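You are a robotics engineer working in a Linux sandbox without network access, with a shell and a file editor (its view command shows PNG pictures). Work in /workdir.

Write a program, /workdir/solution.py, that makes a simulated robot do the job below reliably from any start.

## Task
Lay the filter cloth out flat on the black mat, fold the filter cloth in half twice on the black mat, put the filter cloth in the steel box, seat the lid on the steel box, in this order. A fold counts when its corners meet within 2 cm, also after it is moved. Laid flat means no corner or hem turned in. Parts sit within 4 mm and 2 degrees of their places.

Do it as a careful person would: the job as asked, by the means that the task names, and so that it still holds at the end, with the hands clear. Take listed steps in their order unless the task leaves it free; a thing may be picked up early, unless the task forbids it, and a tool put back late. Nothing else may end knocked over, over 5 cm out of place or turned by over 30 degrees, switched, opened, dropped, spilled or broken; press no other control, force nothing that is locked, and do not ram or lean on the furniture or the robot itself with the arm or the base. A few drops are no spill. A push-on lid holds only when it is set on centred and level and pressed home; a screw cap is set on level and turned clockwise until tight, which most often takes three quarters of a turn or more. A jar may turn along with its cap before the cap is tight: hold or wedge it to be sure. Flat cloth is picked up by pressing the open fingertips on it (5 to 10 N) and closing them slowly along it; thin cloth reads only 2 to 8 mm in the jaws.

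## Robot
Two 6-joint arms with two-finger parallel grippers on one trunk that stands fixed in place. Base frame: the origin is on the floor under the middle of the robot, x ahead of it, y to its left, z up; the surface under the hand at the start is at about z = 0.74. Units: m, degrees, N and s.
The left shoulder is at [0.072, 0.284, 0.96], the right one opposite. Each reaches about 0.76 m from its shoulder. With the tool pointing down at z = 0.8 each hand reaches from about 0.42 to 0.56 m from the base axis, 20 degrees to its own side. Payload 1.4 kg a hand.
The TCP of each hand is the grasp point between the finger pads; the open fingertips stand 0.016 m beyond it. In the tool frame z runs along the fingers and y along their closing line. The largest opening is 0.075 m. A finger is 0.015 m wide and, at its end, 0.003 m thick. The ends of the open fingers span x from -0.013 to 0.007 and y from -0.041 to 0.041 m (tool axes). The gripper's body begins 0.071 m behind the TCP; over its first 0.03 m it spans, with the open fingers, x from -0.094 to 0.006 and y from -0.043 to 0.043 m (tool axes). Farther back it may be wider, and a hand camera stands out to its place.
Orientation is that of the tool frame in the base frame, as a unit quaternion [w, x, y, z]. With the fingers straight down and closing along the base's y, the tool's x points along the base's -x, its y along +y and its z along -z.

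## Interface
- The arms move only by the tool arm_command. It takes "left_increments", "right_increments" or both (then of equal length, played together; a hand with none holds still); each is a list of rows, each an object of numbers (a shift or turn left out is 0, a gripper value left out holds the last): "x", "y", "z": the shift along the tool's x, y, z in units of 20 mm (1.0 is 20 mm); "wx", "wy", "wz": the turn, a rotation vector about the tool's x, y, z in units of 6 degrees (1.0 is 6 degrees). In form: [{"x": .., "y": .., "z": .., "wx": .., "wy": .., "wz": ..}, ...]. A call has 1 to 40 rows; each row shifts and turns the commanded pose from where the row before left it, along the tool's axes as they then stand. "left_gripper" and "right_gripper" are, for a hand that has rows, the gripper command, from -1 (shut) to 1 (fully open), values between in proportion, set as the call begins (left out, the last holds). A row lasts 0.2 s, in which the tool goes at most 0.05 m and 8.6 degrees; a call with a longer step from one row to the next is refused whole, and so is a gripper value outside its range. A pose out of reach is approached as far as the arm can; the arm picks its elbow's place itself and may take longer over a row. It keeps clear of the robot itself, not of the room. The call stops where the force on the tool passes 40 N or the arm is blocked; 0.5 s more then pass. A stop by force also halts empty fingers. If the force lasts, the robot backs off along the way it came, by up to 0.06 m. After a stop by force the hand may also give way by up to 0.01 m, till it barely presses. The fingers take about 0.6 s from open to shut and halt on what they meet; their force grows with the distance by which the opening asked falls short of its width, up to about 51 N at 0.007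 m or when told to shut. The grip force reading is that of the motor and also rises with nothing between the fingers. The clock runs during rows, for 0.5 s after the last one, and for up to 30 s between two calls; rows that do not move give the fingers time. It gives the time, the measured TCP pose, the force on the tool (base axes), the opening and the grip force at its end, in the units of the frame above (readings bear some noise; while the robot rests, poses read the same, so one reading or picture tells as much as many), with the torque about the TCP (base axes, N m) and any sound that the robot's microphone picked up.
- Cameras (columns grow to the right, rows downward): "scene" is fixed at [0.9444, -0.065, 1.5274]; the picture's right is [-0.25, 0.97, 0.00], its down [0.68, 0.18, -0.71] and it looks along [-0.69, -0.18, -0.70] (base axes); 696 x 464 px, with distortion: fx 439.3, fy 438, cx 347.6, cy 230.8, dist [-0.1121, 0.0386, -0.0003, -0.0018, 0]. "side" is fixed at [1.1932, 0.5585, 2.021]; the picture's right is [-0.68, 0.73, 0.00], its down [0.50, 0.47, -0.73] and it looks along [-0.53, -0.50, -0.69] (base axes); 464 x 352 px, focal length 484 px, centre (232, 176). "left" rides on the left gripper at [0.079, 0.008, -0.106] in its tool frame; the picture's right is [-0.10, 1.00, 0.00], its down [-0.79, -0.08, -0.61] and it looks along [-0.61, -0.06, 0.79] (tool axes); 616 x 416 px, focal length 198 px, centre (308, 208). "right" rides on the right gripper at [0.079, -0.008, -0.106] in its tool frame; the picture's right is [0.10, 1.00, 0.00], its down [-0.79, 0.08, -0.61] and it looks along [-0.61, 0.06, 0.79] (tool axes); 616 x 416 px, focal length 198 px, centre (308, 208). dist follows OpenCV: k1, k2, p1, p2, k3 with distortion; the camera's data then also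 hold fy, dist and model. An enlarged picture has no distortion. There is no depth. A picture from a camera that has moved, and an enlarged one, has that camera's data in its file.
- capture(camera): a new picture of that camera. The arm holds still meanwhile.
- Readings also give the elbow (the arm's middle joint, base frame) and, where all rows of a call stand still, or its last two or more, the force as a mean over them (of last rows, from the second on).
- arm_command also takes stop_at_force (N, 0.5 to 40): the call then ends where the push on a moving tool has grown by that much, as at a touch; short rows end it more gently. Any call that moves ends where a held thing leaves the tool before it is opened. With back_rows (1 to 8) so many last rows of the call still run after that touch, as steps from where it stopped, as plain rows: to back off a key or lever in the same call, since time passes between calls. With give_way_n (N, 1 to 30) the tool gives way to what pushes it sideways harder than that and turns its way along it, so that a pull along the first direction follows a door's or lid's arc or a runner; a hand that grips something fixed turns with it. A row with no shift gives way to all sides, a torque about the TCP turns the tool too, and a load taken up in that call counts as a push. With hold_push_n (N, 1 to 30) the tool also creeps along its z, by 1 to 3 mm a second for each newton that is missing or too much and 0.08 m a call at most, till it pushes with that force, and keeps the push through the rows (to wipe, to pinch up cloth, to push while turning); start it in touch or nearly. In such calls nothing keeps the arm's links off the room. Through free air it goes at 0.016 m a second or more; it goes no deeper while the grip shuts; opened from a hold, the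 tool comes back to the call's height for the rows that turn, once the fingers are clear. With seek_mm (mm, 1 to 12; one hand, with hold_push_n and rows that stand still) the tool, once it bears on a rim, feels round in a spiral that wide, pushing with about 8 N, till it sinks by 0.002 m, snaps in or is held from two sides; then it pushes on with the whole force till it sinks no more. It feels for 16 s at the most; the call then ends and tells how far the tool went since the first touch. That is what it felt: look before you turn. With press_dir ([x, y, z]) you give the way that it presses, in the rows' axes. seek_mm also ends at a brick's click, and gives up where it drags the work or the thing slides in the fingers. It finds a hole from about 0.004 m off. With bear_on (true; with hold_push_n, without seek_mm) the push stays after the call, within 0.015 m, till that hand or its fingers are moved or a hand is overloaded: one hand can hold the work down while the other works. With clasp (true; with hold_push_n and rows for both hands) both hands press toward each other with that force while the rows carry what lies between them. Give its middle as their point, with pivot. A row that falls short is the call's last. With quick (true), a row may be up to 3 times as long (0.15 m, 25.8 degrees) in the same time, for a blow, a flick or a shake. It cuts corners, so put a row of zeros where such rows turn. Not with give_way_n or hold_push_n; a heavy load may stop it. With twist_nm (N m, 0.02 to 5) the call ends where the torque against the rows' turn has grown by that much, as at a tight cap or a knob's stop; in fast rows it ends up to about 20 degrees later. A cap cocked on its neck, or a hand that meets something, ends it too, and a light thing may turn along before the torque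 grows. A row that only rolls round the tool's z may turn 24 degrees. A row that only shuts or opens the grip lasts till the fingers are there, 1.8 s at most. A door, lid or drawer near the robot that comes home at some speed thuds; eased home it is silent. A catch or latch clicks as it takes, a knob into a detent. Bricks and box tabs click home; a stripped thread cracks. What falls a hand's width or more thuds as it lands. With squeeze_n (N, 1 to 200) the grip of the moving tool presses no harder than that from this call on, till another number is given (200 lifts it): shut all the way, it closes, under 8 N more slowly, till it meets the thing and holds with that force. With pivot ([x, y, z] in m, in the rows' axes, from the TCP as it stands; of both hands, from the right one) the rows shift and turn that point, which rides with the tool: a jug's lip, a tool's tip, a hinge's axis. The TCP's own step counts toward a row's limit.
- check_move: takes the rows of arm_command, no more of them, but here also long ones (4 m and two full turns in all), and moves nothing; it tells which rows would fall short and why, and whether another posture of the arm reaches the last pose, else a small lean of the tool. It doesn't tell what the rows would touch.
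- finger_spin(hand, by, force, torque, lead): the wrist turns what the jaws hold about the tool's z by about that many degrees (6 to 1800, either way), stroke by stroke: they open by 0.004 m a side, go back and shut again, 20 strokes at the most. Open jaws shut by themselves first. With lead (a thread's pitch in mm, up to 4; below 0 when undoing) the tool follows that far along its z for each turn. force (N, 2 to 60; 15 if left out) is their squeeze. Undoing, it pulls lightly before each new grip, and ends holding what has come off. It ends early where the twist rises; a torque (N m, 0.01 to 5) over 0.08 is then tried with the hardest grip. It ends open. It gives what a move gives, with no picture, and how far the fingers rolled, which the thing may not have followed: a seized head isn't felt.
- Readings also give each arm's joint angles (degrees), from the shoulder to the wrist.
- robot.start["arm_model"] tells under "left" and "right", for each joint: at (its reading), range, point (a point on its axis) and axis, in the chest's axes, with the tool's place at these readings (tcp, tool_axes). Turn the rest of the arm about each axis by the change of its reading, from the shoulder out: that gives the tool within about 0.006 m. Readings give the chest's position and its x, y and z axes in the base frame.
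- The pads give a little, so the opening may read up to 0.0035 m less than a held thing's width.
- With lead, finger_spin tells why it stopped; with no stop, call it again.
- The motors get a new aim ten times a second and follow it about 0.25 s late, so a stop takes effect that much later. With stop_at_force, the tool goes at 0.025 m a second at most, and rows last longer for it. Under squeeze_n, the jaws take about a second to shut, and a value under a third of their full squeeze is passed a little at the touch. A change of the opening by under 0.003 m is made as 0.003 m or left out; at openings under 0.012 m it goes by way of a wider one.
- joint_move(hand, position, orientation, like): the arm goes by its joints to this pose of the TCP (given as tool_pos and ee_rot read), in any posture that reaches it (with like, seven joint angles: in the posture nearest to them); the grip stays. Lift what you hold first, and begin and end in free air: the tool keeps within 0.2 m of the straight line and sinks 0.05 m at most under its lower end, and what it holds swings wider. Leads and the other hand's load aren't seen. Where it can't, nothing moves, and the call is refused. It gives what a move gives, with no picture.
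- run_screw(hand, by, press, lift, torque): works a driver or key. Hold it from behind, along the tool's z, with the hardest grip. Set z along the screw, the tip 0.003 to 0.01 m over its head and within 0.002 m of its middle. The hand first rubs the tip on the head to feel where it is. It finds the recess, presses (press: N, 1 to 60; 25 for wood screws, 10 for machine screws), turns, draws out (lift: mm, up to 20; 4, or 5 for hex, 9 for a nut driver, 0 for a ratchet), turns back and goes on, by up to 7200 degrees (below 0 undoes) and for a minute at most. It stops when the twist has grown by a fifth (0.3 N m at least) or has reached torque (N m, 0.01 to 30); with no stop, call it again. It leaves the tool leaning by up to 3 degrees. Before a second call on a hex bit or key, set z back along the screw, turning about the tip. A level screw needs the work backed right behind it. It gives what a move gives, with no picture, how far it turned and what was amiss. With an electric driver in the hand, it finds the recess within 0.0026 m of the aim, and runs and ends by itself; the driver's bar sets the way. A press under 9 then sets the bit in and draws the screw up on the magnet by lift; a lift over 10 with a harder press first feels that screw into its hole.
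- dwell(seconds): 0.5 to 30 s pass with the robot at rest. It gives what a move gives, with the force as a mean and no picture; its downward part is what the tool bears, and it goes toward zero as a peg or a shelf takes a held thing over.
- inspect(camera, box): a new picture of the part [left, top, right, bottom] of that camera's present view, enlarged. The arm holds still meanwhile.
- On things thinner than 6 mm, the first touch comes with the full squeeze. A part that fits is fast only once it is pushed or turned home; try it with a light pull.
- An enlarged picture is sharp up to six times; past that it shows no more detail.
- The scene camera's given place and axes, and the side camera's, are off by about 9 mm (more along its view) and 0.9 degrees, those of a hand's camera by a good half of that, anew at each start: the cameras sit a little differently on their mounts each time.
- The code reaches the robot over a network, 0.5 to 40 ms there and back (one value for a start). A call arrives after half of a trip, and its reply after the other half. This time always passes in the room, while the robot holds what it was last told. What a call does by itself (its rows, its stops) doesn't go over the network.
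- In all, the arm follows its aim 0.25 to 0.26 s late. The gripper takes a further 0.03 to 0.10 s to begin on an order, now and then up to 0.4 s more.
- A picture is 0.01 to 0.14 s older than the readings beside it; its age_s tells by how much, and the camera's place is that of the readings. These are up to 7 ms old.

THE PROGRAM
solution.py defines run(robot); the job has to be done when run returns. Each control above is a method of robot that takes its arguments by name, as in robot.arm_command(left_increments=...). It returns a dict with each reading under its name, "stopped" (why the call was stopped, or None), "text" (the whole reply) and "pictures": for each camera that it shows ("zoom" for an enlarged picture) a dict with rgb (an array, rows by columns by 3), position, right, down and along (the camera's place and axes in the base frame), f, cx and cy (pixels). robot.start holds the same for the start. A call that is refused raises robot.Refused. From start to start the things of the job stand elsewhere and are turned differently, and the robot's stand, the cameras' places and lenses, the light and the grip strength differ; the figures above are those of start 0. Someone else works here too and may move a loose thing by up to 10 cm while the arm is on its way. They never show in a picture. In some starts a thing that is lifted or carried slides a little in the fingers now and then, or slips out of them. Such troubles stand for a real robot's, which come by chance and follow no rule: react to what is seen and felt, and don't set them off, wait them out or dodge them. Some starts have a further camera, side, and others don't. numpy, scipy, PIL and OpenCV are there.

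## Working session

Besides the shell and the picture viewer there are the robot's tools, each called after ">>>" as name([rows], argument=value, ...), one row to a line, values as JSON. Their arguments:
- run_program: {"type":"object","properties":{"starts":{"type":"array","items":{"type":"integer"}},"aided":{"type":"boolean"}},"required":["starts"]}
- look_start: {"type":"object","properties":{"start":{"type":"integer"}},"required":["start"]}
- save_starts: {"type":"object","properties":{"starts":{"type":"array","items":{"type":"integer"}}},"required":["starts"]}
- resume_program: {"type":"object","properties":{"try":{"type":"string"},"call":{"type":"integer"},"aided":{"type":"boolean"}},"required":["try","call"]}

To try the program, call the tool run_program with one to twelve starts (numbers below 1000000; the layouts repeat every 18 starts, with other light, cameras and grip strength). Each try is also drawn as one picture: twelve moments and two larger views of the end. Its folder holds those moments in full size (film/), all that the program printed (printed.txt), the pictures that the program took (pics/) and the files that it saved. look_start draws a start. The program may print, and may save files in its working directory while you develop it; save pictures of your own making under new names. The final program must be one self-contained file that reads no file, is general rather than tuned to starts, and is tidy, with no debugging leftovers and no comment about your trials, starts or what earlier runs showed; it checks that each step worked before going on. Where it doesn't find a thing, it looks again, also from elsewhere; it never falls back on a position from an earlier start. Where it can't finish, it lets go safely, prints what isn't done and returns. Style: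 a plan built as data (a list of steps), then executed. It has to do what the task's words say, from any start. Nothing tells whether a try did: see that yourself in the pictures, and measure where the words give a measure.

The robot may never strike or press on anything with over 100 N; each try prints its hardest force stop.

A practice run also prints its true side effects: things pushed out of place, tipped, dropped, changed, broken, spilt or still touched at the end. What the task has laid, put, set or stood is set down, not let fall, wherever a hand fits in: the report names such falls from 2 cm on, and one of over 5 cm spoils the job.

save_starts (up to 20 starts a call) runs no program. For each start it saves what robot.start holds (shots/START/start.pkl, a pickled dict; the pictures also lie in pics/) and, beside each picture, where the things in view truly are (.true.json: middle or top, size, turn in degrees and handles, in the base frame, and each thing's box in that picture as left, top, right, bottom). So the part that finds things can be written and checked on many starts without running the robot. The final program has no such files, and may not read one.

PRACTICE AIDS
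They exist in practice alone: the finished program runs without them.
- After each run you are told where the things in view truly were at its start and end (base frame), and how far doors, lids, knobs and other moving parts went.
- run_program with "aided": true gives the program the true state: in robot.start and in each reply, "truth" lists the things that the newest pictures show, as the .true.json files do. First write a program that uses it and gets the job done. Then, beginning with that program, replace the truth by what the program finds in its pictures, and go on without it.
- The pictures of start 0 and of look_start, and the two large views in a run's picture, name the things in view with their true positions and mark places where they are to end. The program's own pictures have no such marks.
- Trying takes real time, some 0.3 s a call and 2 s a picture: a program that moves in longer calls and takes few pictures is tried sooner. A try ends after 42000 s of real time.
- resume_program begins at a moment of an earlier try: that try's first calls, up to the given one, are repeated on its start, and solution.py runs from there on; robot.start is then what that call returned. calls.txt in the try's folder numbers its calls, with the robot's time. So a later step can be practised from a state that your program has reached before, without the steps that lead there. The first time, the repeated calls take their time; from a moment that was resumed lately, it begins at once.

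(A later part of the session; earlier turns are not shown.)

```bash
cd /workdir && cat src/i_box.py src/y_job.py src/z_run.py src/e_setup.py src/f_cloth_vision.py
```

```text
# ---------------------------------------------------------------- into the box

BOX_TRAILING = ((0.27, 0.135, 0), (0.19, 0.13, 10), (0.12, 0.11, 20), (0.06, 0.075, 22), (0.015, 0.04, 18), (0, 0.02, 12))


def box_cloth(job):
    """Scoop the folded cloth up by the middle of its last fold, and trail it over the rim into the box."""
    rig, box, hand = job.rig, job.box, job.rig.right
    _, far_left, far_right, _ = job.cloth.quad(job.site.ahead)
    inward = left_of(unit(far_left.xy - far_right.xy))
    edge = End(job.cloth.crossing((far_left.xy + far_right.xy) / 2, inward), inward)
    options = [scoop for scoop in scoop_options(hand, edge, 4, (0,), (0,), EdgeScoop) if scoop.facing > 0]
    if not options or not take(rig, options, 0.02):
        raise Failed('the folded cloth cannot be taken')
    scoop, way = options[0], direction(box.yaw - np.pi / 2)
    end = box.middle + (BOX_HALF - 0.03) * way
    yaw = wrap(heading(way) - heading(-inward))
    stops = [(scoop.pinch + 0.02 * inward, 0.07, 0, 0), (scoop.pinch + 0.07 * inward, 0.135, 0.1, 0)]
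    stops += [(end - back * way, height, 1, trailing) for back, height, trailing in BOX_TRAILING]
    route = [hand.q]
    for xy, height, share, trailing in stops:
        route.append(hand.reach(at(xy, height), tipped(way, rad(trailing)) @ about_z(share * yaw) @ scoop.axes, route[-1]))
    for part in (slice(1, 4), slice(4, 6), slice(6, None)):
        if not rig.line({hand: route[part]}, speed=0.12):
            raise Failed('the cloth was lost on the way')
        stage_fold(part.start, [scoop])
    rig.grip({hand: 0.022})
    rig.line({hand: [upright(hand, at(hand.tip[:2] + 0.004 * way, height)) for height in (0.06, 0.13)]}, speed=0.1)


def boxed(job):
    """Whether the cloth shows in the box's opening, and nowhere outside it."""
    grid = Grid(job.box.middle - 0.2, job.box.middle + 0.2, 0.002)
    beyond = job.box.outside(grid.xy)
    shown = [grid.draw(view, cloth_pixels(view) & ~view.hidden, MAT_Z + BOX_RIM) > 0.5 for view in job.views]
    inside, outside = ([(cloth & part).sum() * grid.step ** 2 for cloth in shown] for part in (beyond < 0, beyond > 0.005))
    note('boxed', np.array(inside) * 10, np.array(outside) * 10)
    return max(inside) > 0.008 and sorted(outside)[-2] < 0.0004


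# ---------------------------------------------------------------- the job

TIME_LIMIT = 1800
MAT_FOCUS, STEEL_FOCUS = np.array([-0.02, 0.04]), np.array([0.05, -0.3])
VANTAGES = np.array([[0.0, -0.12], [0.05, -0.3], [0.2, -0.2], [-0.1, -0.35]])


class Job:
    """The robot, and the things as they were last seen."""

    def __init__(self, rig):
        self.rig, self.site, self.tries = rig, choose_site(rig), Counter()
        self.cloth = self.box = self.lid = self.carried = None
        self.views, self.shunned, self.lays, self.misses = [], [], 0, 0

    def track(self, views):
        """Follow the lid and the box in these views, search for them where they have moved, and keep clear of them."""
        lid, box = self.lid, self.box
        self.lid = lid = lid and lid.half and fit_lid(views, lid) or find_lid(views) or lid
        if lid and lid.height < BOX_RIM:
            self.box = box = box and fit_box(hide(views, lid), box) or find_box(views, lid) or box
        if lid and box:
            self.rig.obstacles.update(box=Square(box.middle, box.yaw, BOX_HALF + 0.0015, BOX_RIM),
                                      lid=Square(lid.middle, lid.yaw, LID_HALF, lid.height),
                                      knob=Square(lid.middle, 0.0, KNOB_RADIUS, lid.height + KNOB_TOP))
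            stage_things(self)

    def look(self, focus):
        """Stand back, and see the things with all cameras, closely round the focus."""
        rig = self.rig
        rig.travel({hand: watch_pose(hand, focus) for hand in rig.hands})
        hands = [rig.look(hand.name) for hand in rig.hands]
        steel = rig.fixed_views([at(STEEL_FOCUS)], 0.28)
        self.views = hands + (steel if focus is STEEL_FOCUS else rig.fixed_views([at(focus)], 0.25))
        self.cloth = cloth_outline(self.views)
        stage(f'area {self.cloth.area:.4f}')
        self.track(steel + hands)


def steel_found(job):
    return job.box is not None and job.lid is not None


def find_steel(job):
    """Look closely for the box and the lid, each time from elsewhere."""
    rig, place = job.rig, VANTAGES[job.tries[find_steel] % len(VANTAGES)]
    rig.travel({hand: watch_pose(hand, place) for hand in rig.hands})
    job.track(rig.close_views(rig.hands, [at(STEEL_FOCUS)], 0.28))


Step = namedtuple('Step', 'name act check focus tries fall_back')
PLAN = (
    Step('find the box and the lid', find_steel, steel_found, np.array([-0.06, 0.2]), 5, 0),
    Step('make room for the cloth', park_lid, lid_aside, np.array([-0.06, 0.2]), 4, 0),
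    Step('lay the cloth out flat', spread_cloth, lies_flat, MAT_FOCUS, 30, 0),
    Step('fold the cloth in half', fold_once, folded_once, MAT_FOCUS, 8, 1),
    Step('fold the cloth in half again', fold_again, folded_twice, MAT_FOCUS, 6, 2),
    Step('put the cloth in the box', box_cloth, boxed, STEEL_FOCUS, 5, 3),
    Step('seat the lid on the box', seat_lid, seated, STEEL_FOCUS, 8, 0),
)


def free_hands(job):
    """Set down whatever the hands still hold."""
    rig, carried, job.carried = job.rig, job.carried, None
    if carried and carried.hand.opening == 0 and carried.held():
        with suppress(Failed):
            carried.set_down(rig, parking_place(job))
    if carried and carried.hand.opening == 0:
        leave_knob(rig)
    put_down(rig)


def execute(job, plan):
    """Try each step until its check holds, going back where earlier work has come undone; the steps left."""
    done = 0
    while done < len(plan):
        step = plan[done]
        if step.check(job):
            done += 1
        elif step.fall_back and not plan[done - 1].check(job):
            done -= step.fall_back
        elif job.tries[step.act] >= step.tries or job.rig.time > TIME_LIMIT:
            break
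        else:
            job.tries[step.act] += 1
            note('####', step.name, job.tries[step.act])
            try:
                step.act(job)
            except (Failed, job.rig.robot.Refused) as trouble:
                print(f'{step.name}: {trouble}')
            free_hands(job)
            job.look(step.focus)
    return plan[done:]


def run(robot):
    left = PLAN
    try:
        rig = Rig(robot, start_survey(robot))
        learn_arms(rig)
        left = execute(Job(rig), PLAN)
    except (Failed, robot.Refused) as trouble:
        print(trouble)
    print('Not done: ' + '; '.join(step.name for step in left) if left else 'Done.')


# ---------------------------------------------------------------- getting ready

def start_survey(robot):
    """Find the mat and fit the fixed cameras to it."""
    pictures = dict(robot.start['pictures'])
    fixed = [name for name in ('scene', 'side') if name in pictures]
    for camera in fixed * 3:
        view = View(camera, pictures[camera])
        mat = find_mat(view)
        if mat is not None:
            break
        pictures[camera] = robot.capture(camera=camera)['pictures'][camera]
    else:
        raise Failed('the mat is not in view')
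    survey = Survey(robot.start, *mat)
    survey.white[camera] = view.white
    for camera in fixed:
        view = survey.view(camera, pictures[camera])
        measure_white(view)
        survey.register(view)
        measure_white(view)
        survey.white[camera] = view.white
        survey.fixed[camera] = pictures[camera]
    return survey


def survey_poses(hand):
    """Poses high over the table from which the hand's camera sees the sides of the mat."""
    middle = hand.outward((0, 0))
    inward = -1 if hand.name == 'left' else 1
    poses = []
    for swing, reach, height, tilt, roll in ((-18, 0.33, 0.27, 8, 25), (-12, 0.42, 0.20, 12, -20),
                                             (-25, 0.47, 0.16, 20, 60), (-22, 0.40, 0.25, 42, 0)):
        way = middle + inward * rad(swing)
        poses.append(hand.reach(at(hand.foot[:2] + reach * direction(way), height),
                                grip_axes(way + inward * rad(roll), rad(tilt), way)))
    return poses


def learn_arms(rig):
    """Show each hand's camera the mat from several poses."""
    views = {hand: [] for hand in rig.hands}
    for poses in zip(*[survey_poses(hand) for hand in rig.hands]):
        rig.swing(dict(zip(rig.hands, poses)))
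        for hand in rig.hands:
            view = rig.look(hand.name)
            if view.registered and measure_white(view):
                rig.survey.white[hand.name] = view.white
            views[hand].append(view)
    for hand in rig.hands:
        rig.survey.register_fingers(hand.name, views[hand])


# ---------------------------------------------------------------- seeing the cloth

TABLE_GRID = Grid((-0.30, -0.47), (0.37, 0.50), 0.001)


def disc(radius):
    return cv2.getStructuringElement(cv2.MORPH_ELLIPSE, (2 * radius + 1,) * 2)


def largest_patch(mask):
    """The outline of the mask's largest patch as (row, column) cells, and the patch with its holes filled."""
    outlines = cv2.findContours(np.uint8(mask), cv2.RETR_EXTERNAL, cv2.CHAIN_APPROX_NONE)[0]
    filled = np.zeros(mask.shape, np.uint8)
    if not outlines:
        return np.zeros((0, 2)), filled > 0
    outline = max(outlines, key=cv2.contourArea)
    return outline[:, 0, ::-1], cv2.drawContours(filled, [outline], 0, 1, -1) > 0


def table_pixels(view):
    """Where the view shows the table top or what lies on it."""
    rows, columns = view.rgb.shape[:2]
    pixels = np.stack(np.meshgrid(np.arange(2, columns, 4), np.arange(2, rows, 4)), -1)
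    xy = view.on_plane(pixels)[..., :2]
    on_table = (xy @ SIDE_NORMALS[:, :2].T < TABLE_SIDES + [-0.005, 0.03, 0.03, 0]).all(-1)
    return cv2.resize(np.uint8(on_table), (columns, rows), interpolation=cv2.INTER_NEAREST) > 0


def cloth_pixels(view):
    """Where the view shows the cloth: bright, and of a hue that no blend of wood and grey has."""
    logs = np.log(cv2.GaussianBlur(view.rgb.astype(np.float32), (0, 0), 2.0) + 4)
    tint = logs[..., :2] - logs[..., 1:] - view.white
    hue, light = tint[..., 1] - 1.47 * tint[..., 0], view.logs[..., 1]
    usable = table_pixels(view) & (view.rgb[..., 2] < 246)
    plain = usable & (hue < 0.055)
    if plain.sum() > 2000:
        hue = hue - np.median(hue[plain])
    hued = usable & (hue > 0.045) & (tint[..., 1] > 0.08) & ((view.rgb[..., 0] < 248) | (tint[..., 1] < 0.25))
    sure = cv2.erode(np.uint8(hued), disc(4)) > 0
    if sure.sum() < 30:
        return np.zeros(light.shape, bool)
    level = np.percentile(light[sure], 60)
    dark = plain & (light < level - 0.5) & view.grey() & ~view.hidden
    floor = np.median(light[dark]) + 0.2 if dark.sum() > 2000 else level - 0.7
    core = cv2.morphologyEx(np.uint8(hued & (light > floor)), cv2.MORPH_OPEN, disc(2))
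    rim = ((cv2.dilate(core, disc(3)) > 0) & (light > np.maximum(cv2.dilate(light, disc(3)) - 0.42, floor))
           & (view.tint()[..., 0] < 0.14) & (tint[..., 1] > 0.09))
    mask = np.uint8(rim | (cv2.erode(core, disc(3)) > 0))
    return cv2.medianBlur(cv2.morphologyEx(mask, cv2.MORPH_CLOSE, disc(2)), 3) > 0


class Outline:
    """The cloth's outline on the mat's plane, as points a millimetre apart, counter-clockwise."""

    def __init__(self, mask):
        cells, self.mask = largest_patch(mask)
        self.area = self.mask.sum() * TABLE_GRID.step ** 2
        self.points = np.zeros((0, 2))
        if self.area > 5e-4:
            xy = gaussian_filter1d(TABLE_GRID.place(cells), 1.0, axis=0, mode='wrap')
            xy = xy if cv2.contourArea(np.float32(xy), True) > 0 else xy[::-1]
            along = np.r_[0, np.cumsum(norm(np.diff(xy, axis=0), axis=1))]
            self.points = np.stack([np.interp(np.arange(0, along[-1], 0.001), along, c) for c in xy.T], 1)
            self.middle = TABLE_GRID.place(np.argwhere(self.mask).mean(0))

    def peaks(self, arm, widest):
        """Where the outline, taken at this scale, turns left most sharply."""
        if len(self.points) < 4 * arm:
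            return []
        ahead, behind = (unit(np.roll(self.points, -k, 0) - self.points) for k in (arm, -arm))
        angles = np.arctan2((left_of(ahead) * behind).sum(1), (ahead * behind).sum(1)) % (2 * np.pi)
        return np.flatnonzero((angles == minimum_filter1d(angles, arm, mode='wrap')) & (angles < widest))

    @cached_property
    def corners(self):
        """The pointed places of the outline, and the square corners whose tips stand up or are turned in."""
        pointed = [Corner(np.roll(self.points, -k, 0), 4, 32, 0.001) for k in self.peaks(22, rad(135))]
        cropped = [Corner(np.roll(self.points, -k, 0), 26, 70, 0.016) for k in self.peaks(55, rad(120))]
        corners = []
        for corner in sorted(pointed + [c for c in cropped if c.doubt < 6 and c.blunt > 0.003], key=lambda c: c.doubt):
            if all(norm(corner.xy - other.xy) > 0.028 for other in corners):
                corners.append(corner)
        return corners

    def nearest(self, xy):
        return int(norm(self.points - xy, axis=1).argmin())

    def crossing(self, xy, along):
        """The place nearest to xy where the outline crosses the line through it."""
        aside = np.abs((self.points - xy) @ left_of(along))
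        return self.points[(norm(self.points - xy, axis=1) + 10 * aside).argmin()]

    def bulge(self, start, end, skip=0.0):
        """How far the outline strays from the straight line between two of its places, the shorter way round."""
        first, last = sorted((self.nearest(start), self.nearest(end)))
        arc = min(self.points[first:last + 1], np.vstack([self.points[last:], self.points[:first + 1]]), key=len)
        middle = np.minimum(norm(arc - start, axis=1), norm(arc - end, axis=1)) >= skip
        return np.abs((arc[middle] - start) @ left_of(unit(end - start))).max(initial=0)

    def quad(self, ahead):
        """The corners near-left, far-left, far-right and near-right of a four-cornered outline, else None."""
        if len(self.corners) < 4:
            return None
        ways = [a * ahead + b * left_of(ahead) for a, b in ((-1, 1), (1, 1), (1, -1), (-1, -1))]
        quad = [max(self.corners, key=lambda corner: corner.xy @ way) for way in ways]
        return quad if len(set(quad)) == 4 else None


class Corner:
    """A corner of an outline that starts there: where its sides meet, how much of its tip is missing, how sure it is."""

    def __init__(self, points, first, last, missing):
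        sides, anchors, wobble = [], [], 0
        for stretch in (points[first:last], points[-first:-last:-1]):
            anchor, way = stretch.mean(0), np.linalg.svd(stretch - stretch.mean(0))[2][0]
            wobble = max(wobble, np.abs((stretch - anchor) @ left_of(way)).max())
            sides.append(way * np.sign(way @ (stretch[-1] - stretch[0])))
            anchors.append(anchor)
        steps = np.linalg.lstsq(np.transpose([sides[0], -sides[1]]), anchors[1] - anchors[0], rcond=None)[0]
        crossing = anchors[0] + steps[0] * sides[0]
        self.inward = unit(sides[0] + sides[1])
        self.blunt = max(((np.vstack([points[:last], points[-last:]]) - crossing) @ self.inward).min(), 0)
        self.xy = crossing if self.blunt < missing + 0.003 else points[0]
        self.angle = np.arccos(np.clip(sides[0] @ sides[1], -1, 1))
        self.doubt = (((self.angle - np.pi / 2) / rad(12)) ** 2 + (max(self.blunt - missing, 0) / 0.0015) ** 2
                      + (wobble / 0.0015) ** 2 + missing / 0.008)


def cloth_outline(views):
    """The outline of what some view shows as cloth and no view shows as bare."""
    cloth, bare = False, False
    for view in views:
        pixels, light = cloth_pixels(view), view.logs[..., 1]
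        pale = ~pixels & ~view.wood() & (light > (np.median(light[pixels]) - 0.3 if pixels.any() else np.inf))
        unknown = view.hidden | (cv2.dilate(cv2.erode(np.uint8(pale), disc(2)), disc(4)) > 0)
        shown = np.uint8(TABLE_GRID.draw(view, pixels, MAT_Z + 0.001) > 0.5)
        filled = largest_patch(cv2.morphologyEx(shown, cv2.MORPH_CLOSE, disc(9)))[1]
        cloth, bare = cloth | filled, bare | (TABLE_GRID.draw(view, ~unknown, MAT_Z + 0.001) > 0.9) & ~filled
    return Outline(cv2.morphologyEx(np.uint8(cloth & ~bare), cv2.MORPH_OPEN, disc(1)))


def printed_line(views, xy, along, stretch, height, reach):
    """The point abreast of xy on the line that is printed along this stretch from it; None if none shows."""
    across = np.arange(-reach - 0.006, reach + 0.006, 0.0005)
    spots = xy + np.linspace(*stretch, 17)[:, None, None] * along + across[:, None] * left_of(along)
    offsets = []
    for view in views:
        pixels = view.project(np.dstack([spots, np.full(spots.shape[:2], MAT_Z + height)]))
        if view.inside(pixels).all() and not view.sample(np.uint8(view.hidden), pixels).any():
            blue = gaussian_filter1d(view.sample(view.logs[..., 2] - view.logs[..., 0], pixels).mean(0), 2)
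            dip = np.minimum(blue[:-24], blue[24:]) - blue[12:-12]
            offsets += [across[12 + dip.argmax()]] if dip.max() > 0.012 else []
    return xy + np.median(offsets) * left_of(along) if offsets else None
```

```bash
cd /workdir; cat dev/harness.py dev/xl.py dev/xs.py dev/xc.py dev/x18.py dev/build.py
```

```text
# ================= dev harness
import pickle, time, base64, zlib, builtins
np.set_printoptions(precision=3, suppress=True, linewidth=200)
def pack(sv):
    d = dict(sv.__dict__); d['fixed'] = {k: {**v, 'rgb': v['rgb'].shape} for k, v in d['fixed'].items()}
    return pickle.dumps(d)
def unpack(b):
    sv = Survey.__new__(Survey); sv.__dict__.update(pickle.loads(b))
    sv.fixed = {k: {**v, 'rgb': np.zeros(v['rgb'], np.uint8)} for k, v in sv.fixed.items()}
    return sv
class Spy:
    def __init__(s, robot, n=0):
        s.robot, s.start, s.Refused, s.n, s.log, s.rig, s.extra, s.truth, s.t = robot, robot.start, robot.Refused, n, [], None, None, robot.start.get('truth'), 0
        s.states = {}
    def __getattr__(s, name):
        f = getattr(s.robot, name)
        def g(**k):
            if s.rig is not None:
                s.states[s.n] = dict(survey=pack(s.rig.survey), hands=[dict(aim=s.aims[i], goal=h.goal, load=s.loads[i], opening=h.opening) for i, h in enumerate(s.rig.hands)])
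            r = f(**k); s.n += 1; s.t = r.get('time_s', s.t)
            if s.rig is not None: s.aims = [h.aim.copy() for h in s.rig.hands]; s.loads = [h.load.copy() for h in s.rig.hands]
            if r.get('truth'): s.truth = r['truth']
            s.log.append(dict(n=s.n, name=name, args=k, reply=dict(r), x=None if s.rig is None else s.rig.survey.x.copy(), aims=getattr(s, 'aims', None)))
            if name == 'arm_command':
                odd = [l for l in r['text'].split('\n') if not l.startswith(('left_', 'right_', 'chest', 'time_s', 'truth', 'stops so far')) and 'joints allow' not in l]
                if odd: note('!!', ' '.join(odd)[:130])
            return r
        return g
    def attach(s, rig):
        s.rig = rig; s.aims = [h.aim.copy() for h in rig.hands]; s.loads = [h.load.copy() for h in rig.hands]
    def thing(s, name):
        return next((t for t in s.truth if t['name'] == name), None)
    def save(s):
        if s.rig is not None:
            s.states[s.n] = dict(survey=pack(s.rig.survey), hands=[dict(aim=h.aim, goal=h.goal, load=h.load, opening=h.opening) for h in s.rig.hands])
        for e in s.log:
            for p in e['reply'].get('pictures', {}).values():
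                if not isinstance(p['rgb'], bytes): p['rgb'] = cv2.imencode('.jpg', p['rgb'][:, :, ::-1], [cv2.IMWRITE_JPEG_QUALITY, 97, cv2.IMWRITE_JPEG_SAMPLING_FACTOR, cv2.IMWRITE_JPEG_SAMPLING_FACTOR_444])[1].tobytes()
        pickle.dump(dict(log=s.log, states=s.states, start=s.start, extra=dict(mat=s.mat, more=s.extra)), open('log.pkl', 'wb'))
def dev_rig(robot):
    if RESUME is None:
        spy = Spy(robot); survey = start_survey(spy); rig = Rig(spy, survey); spy.attach(rig)
        spy.mat = spy.thing('black mat') if spy.truth else None
        return spy, rig, False
    R = pickle.loads(zlib.decompress(base64.b64decode(RESUME)))
    def off(r): return abs(r[2]['time_s'] - robot.start.get('time_s', r[2]['time_s'])) + norm(np.subtract(r[2]['right_tool_pos'], robot.start.get('right_tool_pos', r[2]['right_tool_pos'])))
    n, st, start = min(R, key=off)
    spy = Spy(robot, n); survey = unpack(st['survey'])
    spy.start = {**start, **{k: v for k, v in robot.start.items()}, 'truth': start['truth']}; spy.mat = start.get('mat'); spy.truth = start['truth']
    rig = Rig(spy, survey)
    for h, d in zip(rig.hands, st['hands']): h.__dict__.update(d)
    spy.attach(rig)
    return spy, rig, True
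def to_mat(spy, p):
    m = spy.mat; p = np.array(p, float)
    return (p - [m['top'][0], m['top'][1], 0]) @ about_z(rad(m['yaw'] + 90))
SPY = []
def note(*a):
    with open('notes.txt', 'a') as f: builtins.print(f'[{SPY[0].n} {SPY[0].t:.0f}s]' if SPY else '', *[(x * 1e3).round().astype(int).tolist() if isinstance(x, np.ndarray) else f'{x:.3f}' if isinstance(x, float) else x for x in a], file=f)
def say(spy, *a): note(*a)
def stage(tag, scoops=None, margin=None):
    spy = SPY[0]; rig = spy.rig; n0 = spy.n
    if scoops:
        if margin: rig.fixed_views([s.hand.tip for s in scoops], margin)
        elif spy.truth: [spy.inspect(camera=s.hand.name,box=[238,140,378,234]) for s in scoops]
    T = next((t for e in spy.log[::-1][:(spy.n - n0 if scoops else 7)] for t in e['reply'].get('truth') or [] if t['name'] == 'filter cloth'), None)
    if T is None: return note('==', tag, *[f'w{s.hand.width * 1e4:.0f}' for s in scoops or []])
    C = to_mat(spy, T['own_corners'])
    if not scoops: return note('==', tag, 'open', T['lies_open'], 'top', T['top_z'], C - [0, 0, MAT_Z], 'D', np.sort([norm(C[i] - C[j]) for i in range(4) for j in range(i)]))
    if margin:
        a, b = [s.hand.tip for s in scoops]; u = unit(np.r_[(a - b)[:2], 0]); F = np.array([np.cross(u, UP), u, UP]).T; m = (a + b) / 2
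        L = (C - [m[0], m[1], MAT_Z]) @ F
        return note('  ', tag, 'tips z', np.array([a[2], b[2]]) - MAT_Z, 'span', norm(a - b), 'w', [round(s.hand.width * 1e4) for s in scoops], 'corners(fwd,left,z)', L[np.lexsort((L[:, 0], L[:, 1] < 0))], 'D', np.sort([norm(C[i] - C[j]) for i in range(4) for j in range(i)]))
    out = []
    for s in scoops:
        t, A = s.hand.pose(); k = np.argsort(norm(C - t, axis=1))[:s.layers]
        out += [f'{s.hand.name[0]} w{s.hand.width * 1e4:.0f} z{(t[2] - MAT_Z) * 1e3:.0f} pinch {(s.pinch - s.xy) @ s.inward * 1e3:.0f} tool', (C[k] - t) @ A]
    note('  ', tag, *out)
def run(robot):
    spy, rig, resumed = dev_rig(robot); SPY[:] = [spy]
    try: experiment(spy, rig, resumed)
    except Exception:
        import traceback; note(traceback.format_exc())
    spy.save()
LIDS=np.array([[0.263, -0.644], [0.659, -0.388], [0.683, -0.403], [0.705, -0.352], [0.706, -0.343], [0.647, -0.348], [0.618, -0.231], [0.623, -0.29], [0.678, -0.251], [0.73, -0.211], [0.639, -0.254], [0.581, -0.254], [0.667, -0.355], [0.643, -0.302], [0.608, -0.395], [0.644, -0.39], [0.686, -0.363], [0.642, -0.254]])
def layout(spy):
    t=spy.thing('steel lid'); return int(norm(LIDS-t['centre'][:2],axis=1).argmin())
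def last_truth(spy,name):
    return next((t for e in spy.log[::-1] for t in e['reply'].get('truth') or [] if t['name']==name),None) or next(t for t in spy.start['truth'] if t['name']==name)
def true_square(spy,name,half=.103,height=.048):
    t=last_truth(spy,name); return Square(to_mat(spy,t['centre']),rad(t['yaw']-spy.mat['yaw']),half,height)
VARIANT=dict(wide=.03,long=.035,fill=.8,swing=0)
def fresh_truth(name):
    spy=SPY[0]
    for cam in (None,'scene','left','right'):
        if cam: spy.capture(camera=cam)
        for e in spy.log[::-1]:
            if e['name'] not in('capture','inspect'): break
            t=next((t for t in e['reply'].get('truth') or [] if t['name']==name),None)
            if t: return t
    return last_truth(spy,name)
def dq(s,T): return 'None' if s is None else f'{((s.middle-T.middle)*1e3).round(1)} {np.degrees(wrap(s.yaw-T.yaw,np.pi/2)):.1f}d z{(s.height-T.height)*1e3:.1f} sl{np.degrees(s.slope).round(1)}'
def true_lid():
    spy=SPY[0]; t=fresh_truth('steel lid'); s=Square(to_mat(spy,t['centre']),rad(t['yaw']-spy.mat['yaw']),.105,t['centre'][2]-.801+.0515); s.t=t; return s
def stage_lid(tag,a,b=None,aim=None):
    spy=SPY[0]
    if not spy.truth: return note('  ',tag,a.middle,None if b is None else dq(b,a))
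    T=true_lid(); B=true_square(spy,'steel box'); B.height=.0515
    note('  ',tag,'| true-box',dq(T,B).split(' sl')[0],'tilt',T.t['tilt'],'| thought',dq(a,T),*(['| aim',aim-B.middle,'box',B.middle] if aim is not None else ['| seen',dq(b,T)]))
def stage_box(tag,b):
    if SPY[0].truth: note('  ',tag,dq(b,true_square(SPY[0],'steel box')))
    else: note('  ',tag,b and b.middle)
def stage_things(job):
    spy=SPY[0]
    if not spy.truth: return note('   things',job.lid.middle,job.lid.height,job.box.middle)
    L=true_lid(); B=true_square(spy,'steel box')
    if max(norm(job.lid.middle-L.middle),norm(job.box.middle-B.middle),abs(job.lid.height-L.height))>.003 or not job.lid.half: note('   THINGS lid',dq(job.lid,L),job.lid.half,'box',dq(job.box,B))
def print(*a): note('PRINT',*a)
REC=[]; RNG=[np.random.default_rng(0)]
def stage_fold(tag,scoops):
    rig=SPY[0].rig; snap(rig,tag,np.mean([s.hand.tip for s in scoops],0)*[1,1,0]+[0,0,MAT_Z+.03],.2,[s.hand for s in scoops])
def vary(s,**k):
    for a,v in k.items(): setattr(s,a,v[RNG[0].integers(len(v))] if isinstance(v,tuple) else v)
    s.aim_at(s.xy); return s
def stage_scoop(tag,scoops):
    spy=SPY[0]
    for s in scoops:
        if isinstance(s,LinePinch): continue
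        if tag=='down':
            s.rec=dict(kind=getattr(s,'name',type(s).__name__),hand=s.hand.name,**{k:getattr(s,k) for k in 'xy bisector inward layers opening step lead slide press narrowest tilt facing swing middle pinch'.split()}); REC.append(s.rec); spy.extra=REC
        d=s.rec[tag]=dict(pose=s.hand.pose(),w=s.hand.width,F=s.hand.force.copy(),q=s.hand.q.copy(),n=spy.n)
        if tag!='ready' and (s.layers>1 or tag!='shut'):
            spy.inspect(camera=s.hand.name,box=[218,120,398,242]); d['pic']=spy.n
            if spy.truth: d['C']=to_mat(spy,fresh_truth('filter cloth')['own_corners'])
            if tag in('held','high') and 'C' in d:
                t,A=d['pose']; k=np.argsort(norm(d['C']-t,axis=1))[:s.layers]; r=s.rec
                note(f"   {tag} {r['kind']} {s.hand.name[0]} sw{np.degrees(s.swing):.0f} op{s.opening*1e3:.0f} st{s.step*1e3:.1f} ld{s.lead*1e3:.0f} sl{s.slide} | w{s.hand.width*1e4:.0f} z{(t[2]-MAT_Z)*1e3:.0f} pinch {(s.pinch-s.xy)@s.inward*1e3:.0f} tool",(d['C'][k]-t)@A)
def caught(s):
    d=s.rec.get('high') or s.rec['held']; t,A=d['pose']; k=np.argsort(norm(d['C']-t,axis=1))[:s.layers]; L=(d['C'][k]-t)@A
    return (d['C'][k][:,2]>t[2]-.006).all() and (np.abs(L[:,1])<.007).all()
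def undo(rig,scoops):
    home={s:s.pinch-((s.pinch-s.xy)@s.inward-.015)*s.inward for s in scoops}
    rig.line({s.hand:[s.pose(.004,home[s],1)] for s in scoops},speed=.06)
    rig.grip({s.hand:.016 for s in scoops})
    rig.line({s.hand:[s.pose(.005,home[s]-.024*s.inward),s.pose(.04,home[s]-.024*s.inward)] for s in scoops},speed=.08)
def flat_truth(job):
    t=fresh_truth('filter cloth'); C=to_mat(SPY[0],t['own_corners']); D=np.sort([norm(C[i]-C[j]) for i in range(4) for j in range(i)])
    note('flaw',float(flaw(job.cloth,job.site)))
    return t['lies_open']>=.97 and D[0]>.3 and job.cloth.quad(job.site.ahead) is not None
def attempt(job,name,act,focus,look=True):
    note('####',name,1); ok=True
    try: act(job)
    except (Failed,job.rig.robot.Refused) as e: print(f'{name}: {e}'); ok=False
    if look or not ok: free_hands(job); job.look(focus)
    return ok
def corners_now():
    return to_mat(SPY[0],fresh_truth('filter cloth')['own_corners'])-[0,0,MAT_Z]
def snap(rig,tag,point,margin=.12,hands=()):
    n=SPY[0].n+1; rig.fixed_views([point],margin)
    for h in hands: rig.glance(h)
    C=corners_now(); note('  snap',tag,f'pic{n}',C,'D',np.sort([norm(C[i]-C[j]) for i in range(4) for j in range(i)]),'tips',*[h.tip-[0,0,MAT_Z] for h in rig.hands],'w',[round(h.width*1e4) for h in rig.hands])
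def resumed_job(spy,rig,focus=MAT_FOCUS):
    job=Job(rig); job.box=true_square(spy,'steel box',BOX_HALF,BOX_RIM); job.lid=true_lid(); job.lid.half=LID_HALF; job.lid.height=max(job.lid.height,.008)
    hands=[rig.look(h.name) for h in rig.hands]; steel=rig.fixed_views([at(STEEL_FOCUS)],0.28)
    job.views=hands+rig.fixed_views([at(focus)],.25); job.cloth=cloth_outline(job.views); job.track(steel+hands)
    return job
def stage_variant(s,tried):
    if s.layers==1 and type(s) is Scoop: vary(s,lead=(0,.006),slide=(0,.85))
    elif s.layers==2 and not hasattr(s,'name'): s.name='F2'; vary(s,lead=(.004,.010),step=(.002,.0028),opening=.038)
def hem_trials(job):
    rig=job.rig; rng=RNG[0]
    for what in 'far near m1 m3 m2 m4 far near far near'.split():
        if rig.time>400: break
        C=corners_now()[:,:2]; C=C[np.argsort(C[:,0])]; near,far=C[:2].mean(0),C[2:].mean(0)
        along=unit(far-near); across=left_of(along)*np.sign(left_of(along)@(job.cloth.middle-near)); hand=rig.left if across[1]<0 else rig.right
        if what[0]=='m':
            xy=near+(far-near)*{'1':.27,'2':.43,'3':.59,'4':.75}[what[1]]; O=scoop_options(hand,End(xy,across),2,(rng.choice([0,30]),),(0,),EdgeScoop)
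        else:
            xy,b=(far,unit(across-along)) if what=='far' else (near,unit(across+along))
            O=scoop_options(hand,End(xy,b),2,(0,),(np.sign(wrap(heading(across)-heading(b)))*rng.choice([0,22,45]),))
        O=[s for s in O if direction(s.facing)@along>0] or O
        if not O: note('no option',what); continue
        s=vary(O[0],name=what,lead=(0,.008,.015),step=(.0015,.0023,.0032),opening=(.038,.048),slide=(0,.85,.85),narrowest=(.014,.022))
        note('####','hem trial',what)
        if take(rig,[s],.025):
            rig.line({hand:[s.pose(.035,s.pinch,1)]},speed=.1); stage_scoop('high',[s]); undo(rig,[s])
def fold_checked(job):
    rig=job.rig
    for k in range(3):
        near_left,far_left,far_right,near_right=job.cloth.quad(job.site.ahead); goals=(near_left.xy,near_right.xy)
        cost,scoops=plan_fold(rig,(far_left,far_right),goals); note('fold plan',float(cost),*goals)
        if not scoops or not take(rig,scoops,.02): raise Failed('not taken')
        C=corners_now()[:,:2]; hem=min(scoops,key=lambda s:norm(C-s.xy,axis=1).min())
        if caught(hem) or k==2: break
        note('MISSED'); undo(rig,scoops); job.look(MAT_FOCUS)
    routes={s.hand:fold_route(s,t,goal)[0] for s,t,goal in zip(scoops,scoops[::-1],goals)}
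    if not rig.line(routes,speed=.12): raise Failed('lost')
    rig.settle(rig.hands); stage_fold('end',scoops); let_go(rig,rig.hands)
class Across(Scoop):
    def place(self): self.middle=self.pinch=self.xy+(self.opening/2-.009)*self.bisector; self.step=0.
    def amiss(self,rig): return norm(self.miss())>.005
def packet_trial(job,what):
    rig=job.rig; Q=job.cloth.quad(job.site.ahead)
    if Q is None: raise Failed('no quad')
    P=np.array([c.xy for c in Q]); k=int(norm(P-corners_now()[:,:2].mean(0),axis=1).argmin())
    loose,centre=P[k],P[(k+2)%4]; stack,f2end=sorted((P[(k+1)%4],P[(k+3)%4]),key=lambda p:p[0])
    a,b=unit(loose-stack),unit(centre-stack); a=left_of(b)*np.sign(left_of(b)@a)
    xy,inward,kind,swing,L={'side':((stack+centre)/2,a,EdgeScoop,0,.15),'stack':(stack,unit(a+b),Scoop,np.sign(wrap(heading(a)-heading(a+b)))*45,.2),'centre':(centre,unit(a-b),Scoop,0,.21),
        'loose':(loose,unit(b-a),Scoop,np.sign(wrap(heading(-a)-heading(b-a)))*45,.2),'across':(centre,unit(a-b),Across,90,.2),'f2':((centre+f2end)/2,-b,EdgeScoop,0,.15)}[what]
    O=sorted([s for h in rig.hands for s in scoop_options(h,End(xy,inward),4,(0,),(swing,),kind)],key=lambda s:s.cost+(wrap(s.facing-s.hand.outward(xy))/rad(90))**2)
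    if not O: raise Failed('no option')
    s=vary(O[0],name=what,lead=0. if kind is Across else (.004,.012),step=(.003,.0045),opening=.064 if kind is Across else (.046,.056)); C0=corners_now()
    if not take(rig,[s],.025): raise Failed('not taken')
    s.rec['C0']=C0+[0,0,MAT_Z]; way=-s.bisector; hand=s.hand; end=s.xy-.012*way+(s.pinch-s.xy)@left_of(way)*left_of(way)
    def go(stops):
        route=[hand.q]
        for back,h,tr in stops: route.append(hand.reach(at(end-back*way,h),tipped(way,rad(tr))@s.axes,route[-1]))
        if not rig.line({hand:route[1:]},speed=.14): raise Failed('lost')
    go([(.2*L,.45*L,0),(.55*L,.85*L,0),(.9*L,L+.02,0),(1.1*L,L+.015,0)]); stage_fold('hang',[s]); s.rec['hang']=corners_now()+[0,0,MAT_Z]
    go([(.85*L,.85*L,10),(.5*L,.55*L,20),(.16*L,.2*L,20),(0,.014,15)])
    rig.grip({hand:.022}); rig.line({hand:[upright(hand,at(hand.tip[:2]+.006*way,h)) for h in (.05,.1)]},speed=.12)
    s.rec['C1']=corners_now()+[0,0,MAT_Z]
def experiment(spy,rig,resumed):
    global TIME_LIMIT
    TIME_LIMIT=215
    n=layout(spy); rng=RNG[0]=np.random.default_rng(n+100); note(n)
    learn_arms(rig); job=Job(rig)
    if execute(job,PLAN[:2]+(PLAN[2]._replace(check=flat_truth),)): return
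    if not attempt(job,'fold the cloth in half',fold_once,MAT_FOCUS) and not (flat_truth(job) and attempt(job,'fold the cloth in half',fold_once,MAT_FOCUS)): return
    if n in (1,2,5,7,15,16): return hem_trials(job)
    if not attempt(job,'fold the cloth in half again',fold_checked,MAT_FOCUS): return
    for what in list(rng.permutation(['side','centre','stack']))+list(rng.permutation(['loose','across','f2','side'])):
        if rig.time>390: break
        attempt(job,'put packet '+what,lambda job:packet_trial(job,what),MAT_FOCUS)
# build.py exp.py [run_dir call]...  -> dev solution ; build.py final -> final solution
import sys,glob,pickle,base64,zlib
src=''.join(open(f).read() for f in sorted(glob.glob('/workdir/src/[a-y]_*.py')))
if sys.argv[1]=='final':
    out=''.join(l for l in (src+open('/workdir/src/z_run.py').read()).splitlines(True) if not l.lstrip().startswith(('note(','stage(','stage_')))
else:
    res=None
    if len(sys.argv)>2:
        R=[]
        for run,n in zip(sys.argv[2::2],map(int,sys.argv[3::2])):
            D=pickle.load(open(f'/workdir/runs/{run}/log.pkl','rb'))
            st={k:v for k,v in D['start'].items() if k not in('pictures','text')}; T={t['name']:t for t in st.get('truth') or []}
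            for e in D['log']:
                if e['n']<=n: st.update({k:v for k,v in e['reply'].items() if k not in('pictures','text')}); T.update({t['name']:t for t in e['reply'].get('truth') or []})
            st['truth']=list(T.values())
            if 'mat' not in st: st['mat']=next((t for t in D['start'].get('truth',[]) if t['name']=='black mat'),None)
            R.append((n,D['states'][n],st))
        res=base64.b64encode(zlib.compress(pickle.dumps(R))).decode()
    out=src+open('/workdir/dev/harness.py').read()+f'RESUME={res!r}\n'+open('/workdir/dev/xl.py').read()+open('/workdir/dev/xc.py').read()+open('/workdir/dev/xs.py').read()+open(sys.argv[1]).read()
compile(out,'s','exec');open('/workdir/solution.py','w').write(out)
```

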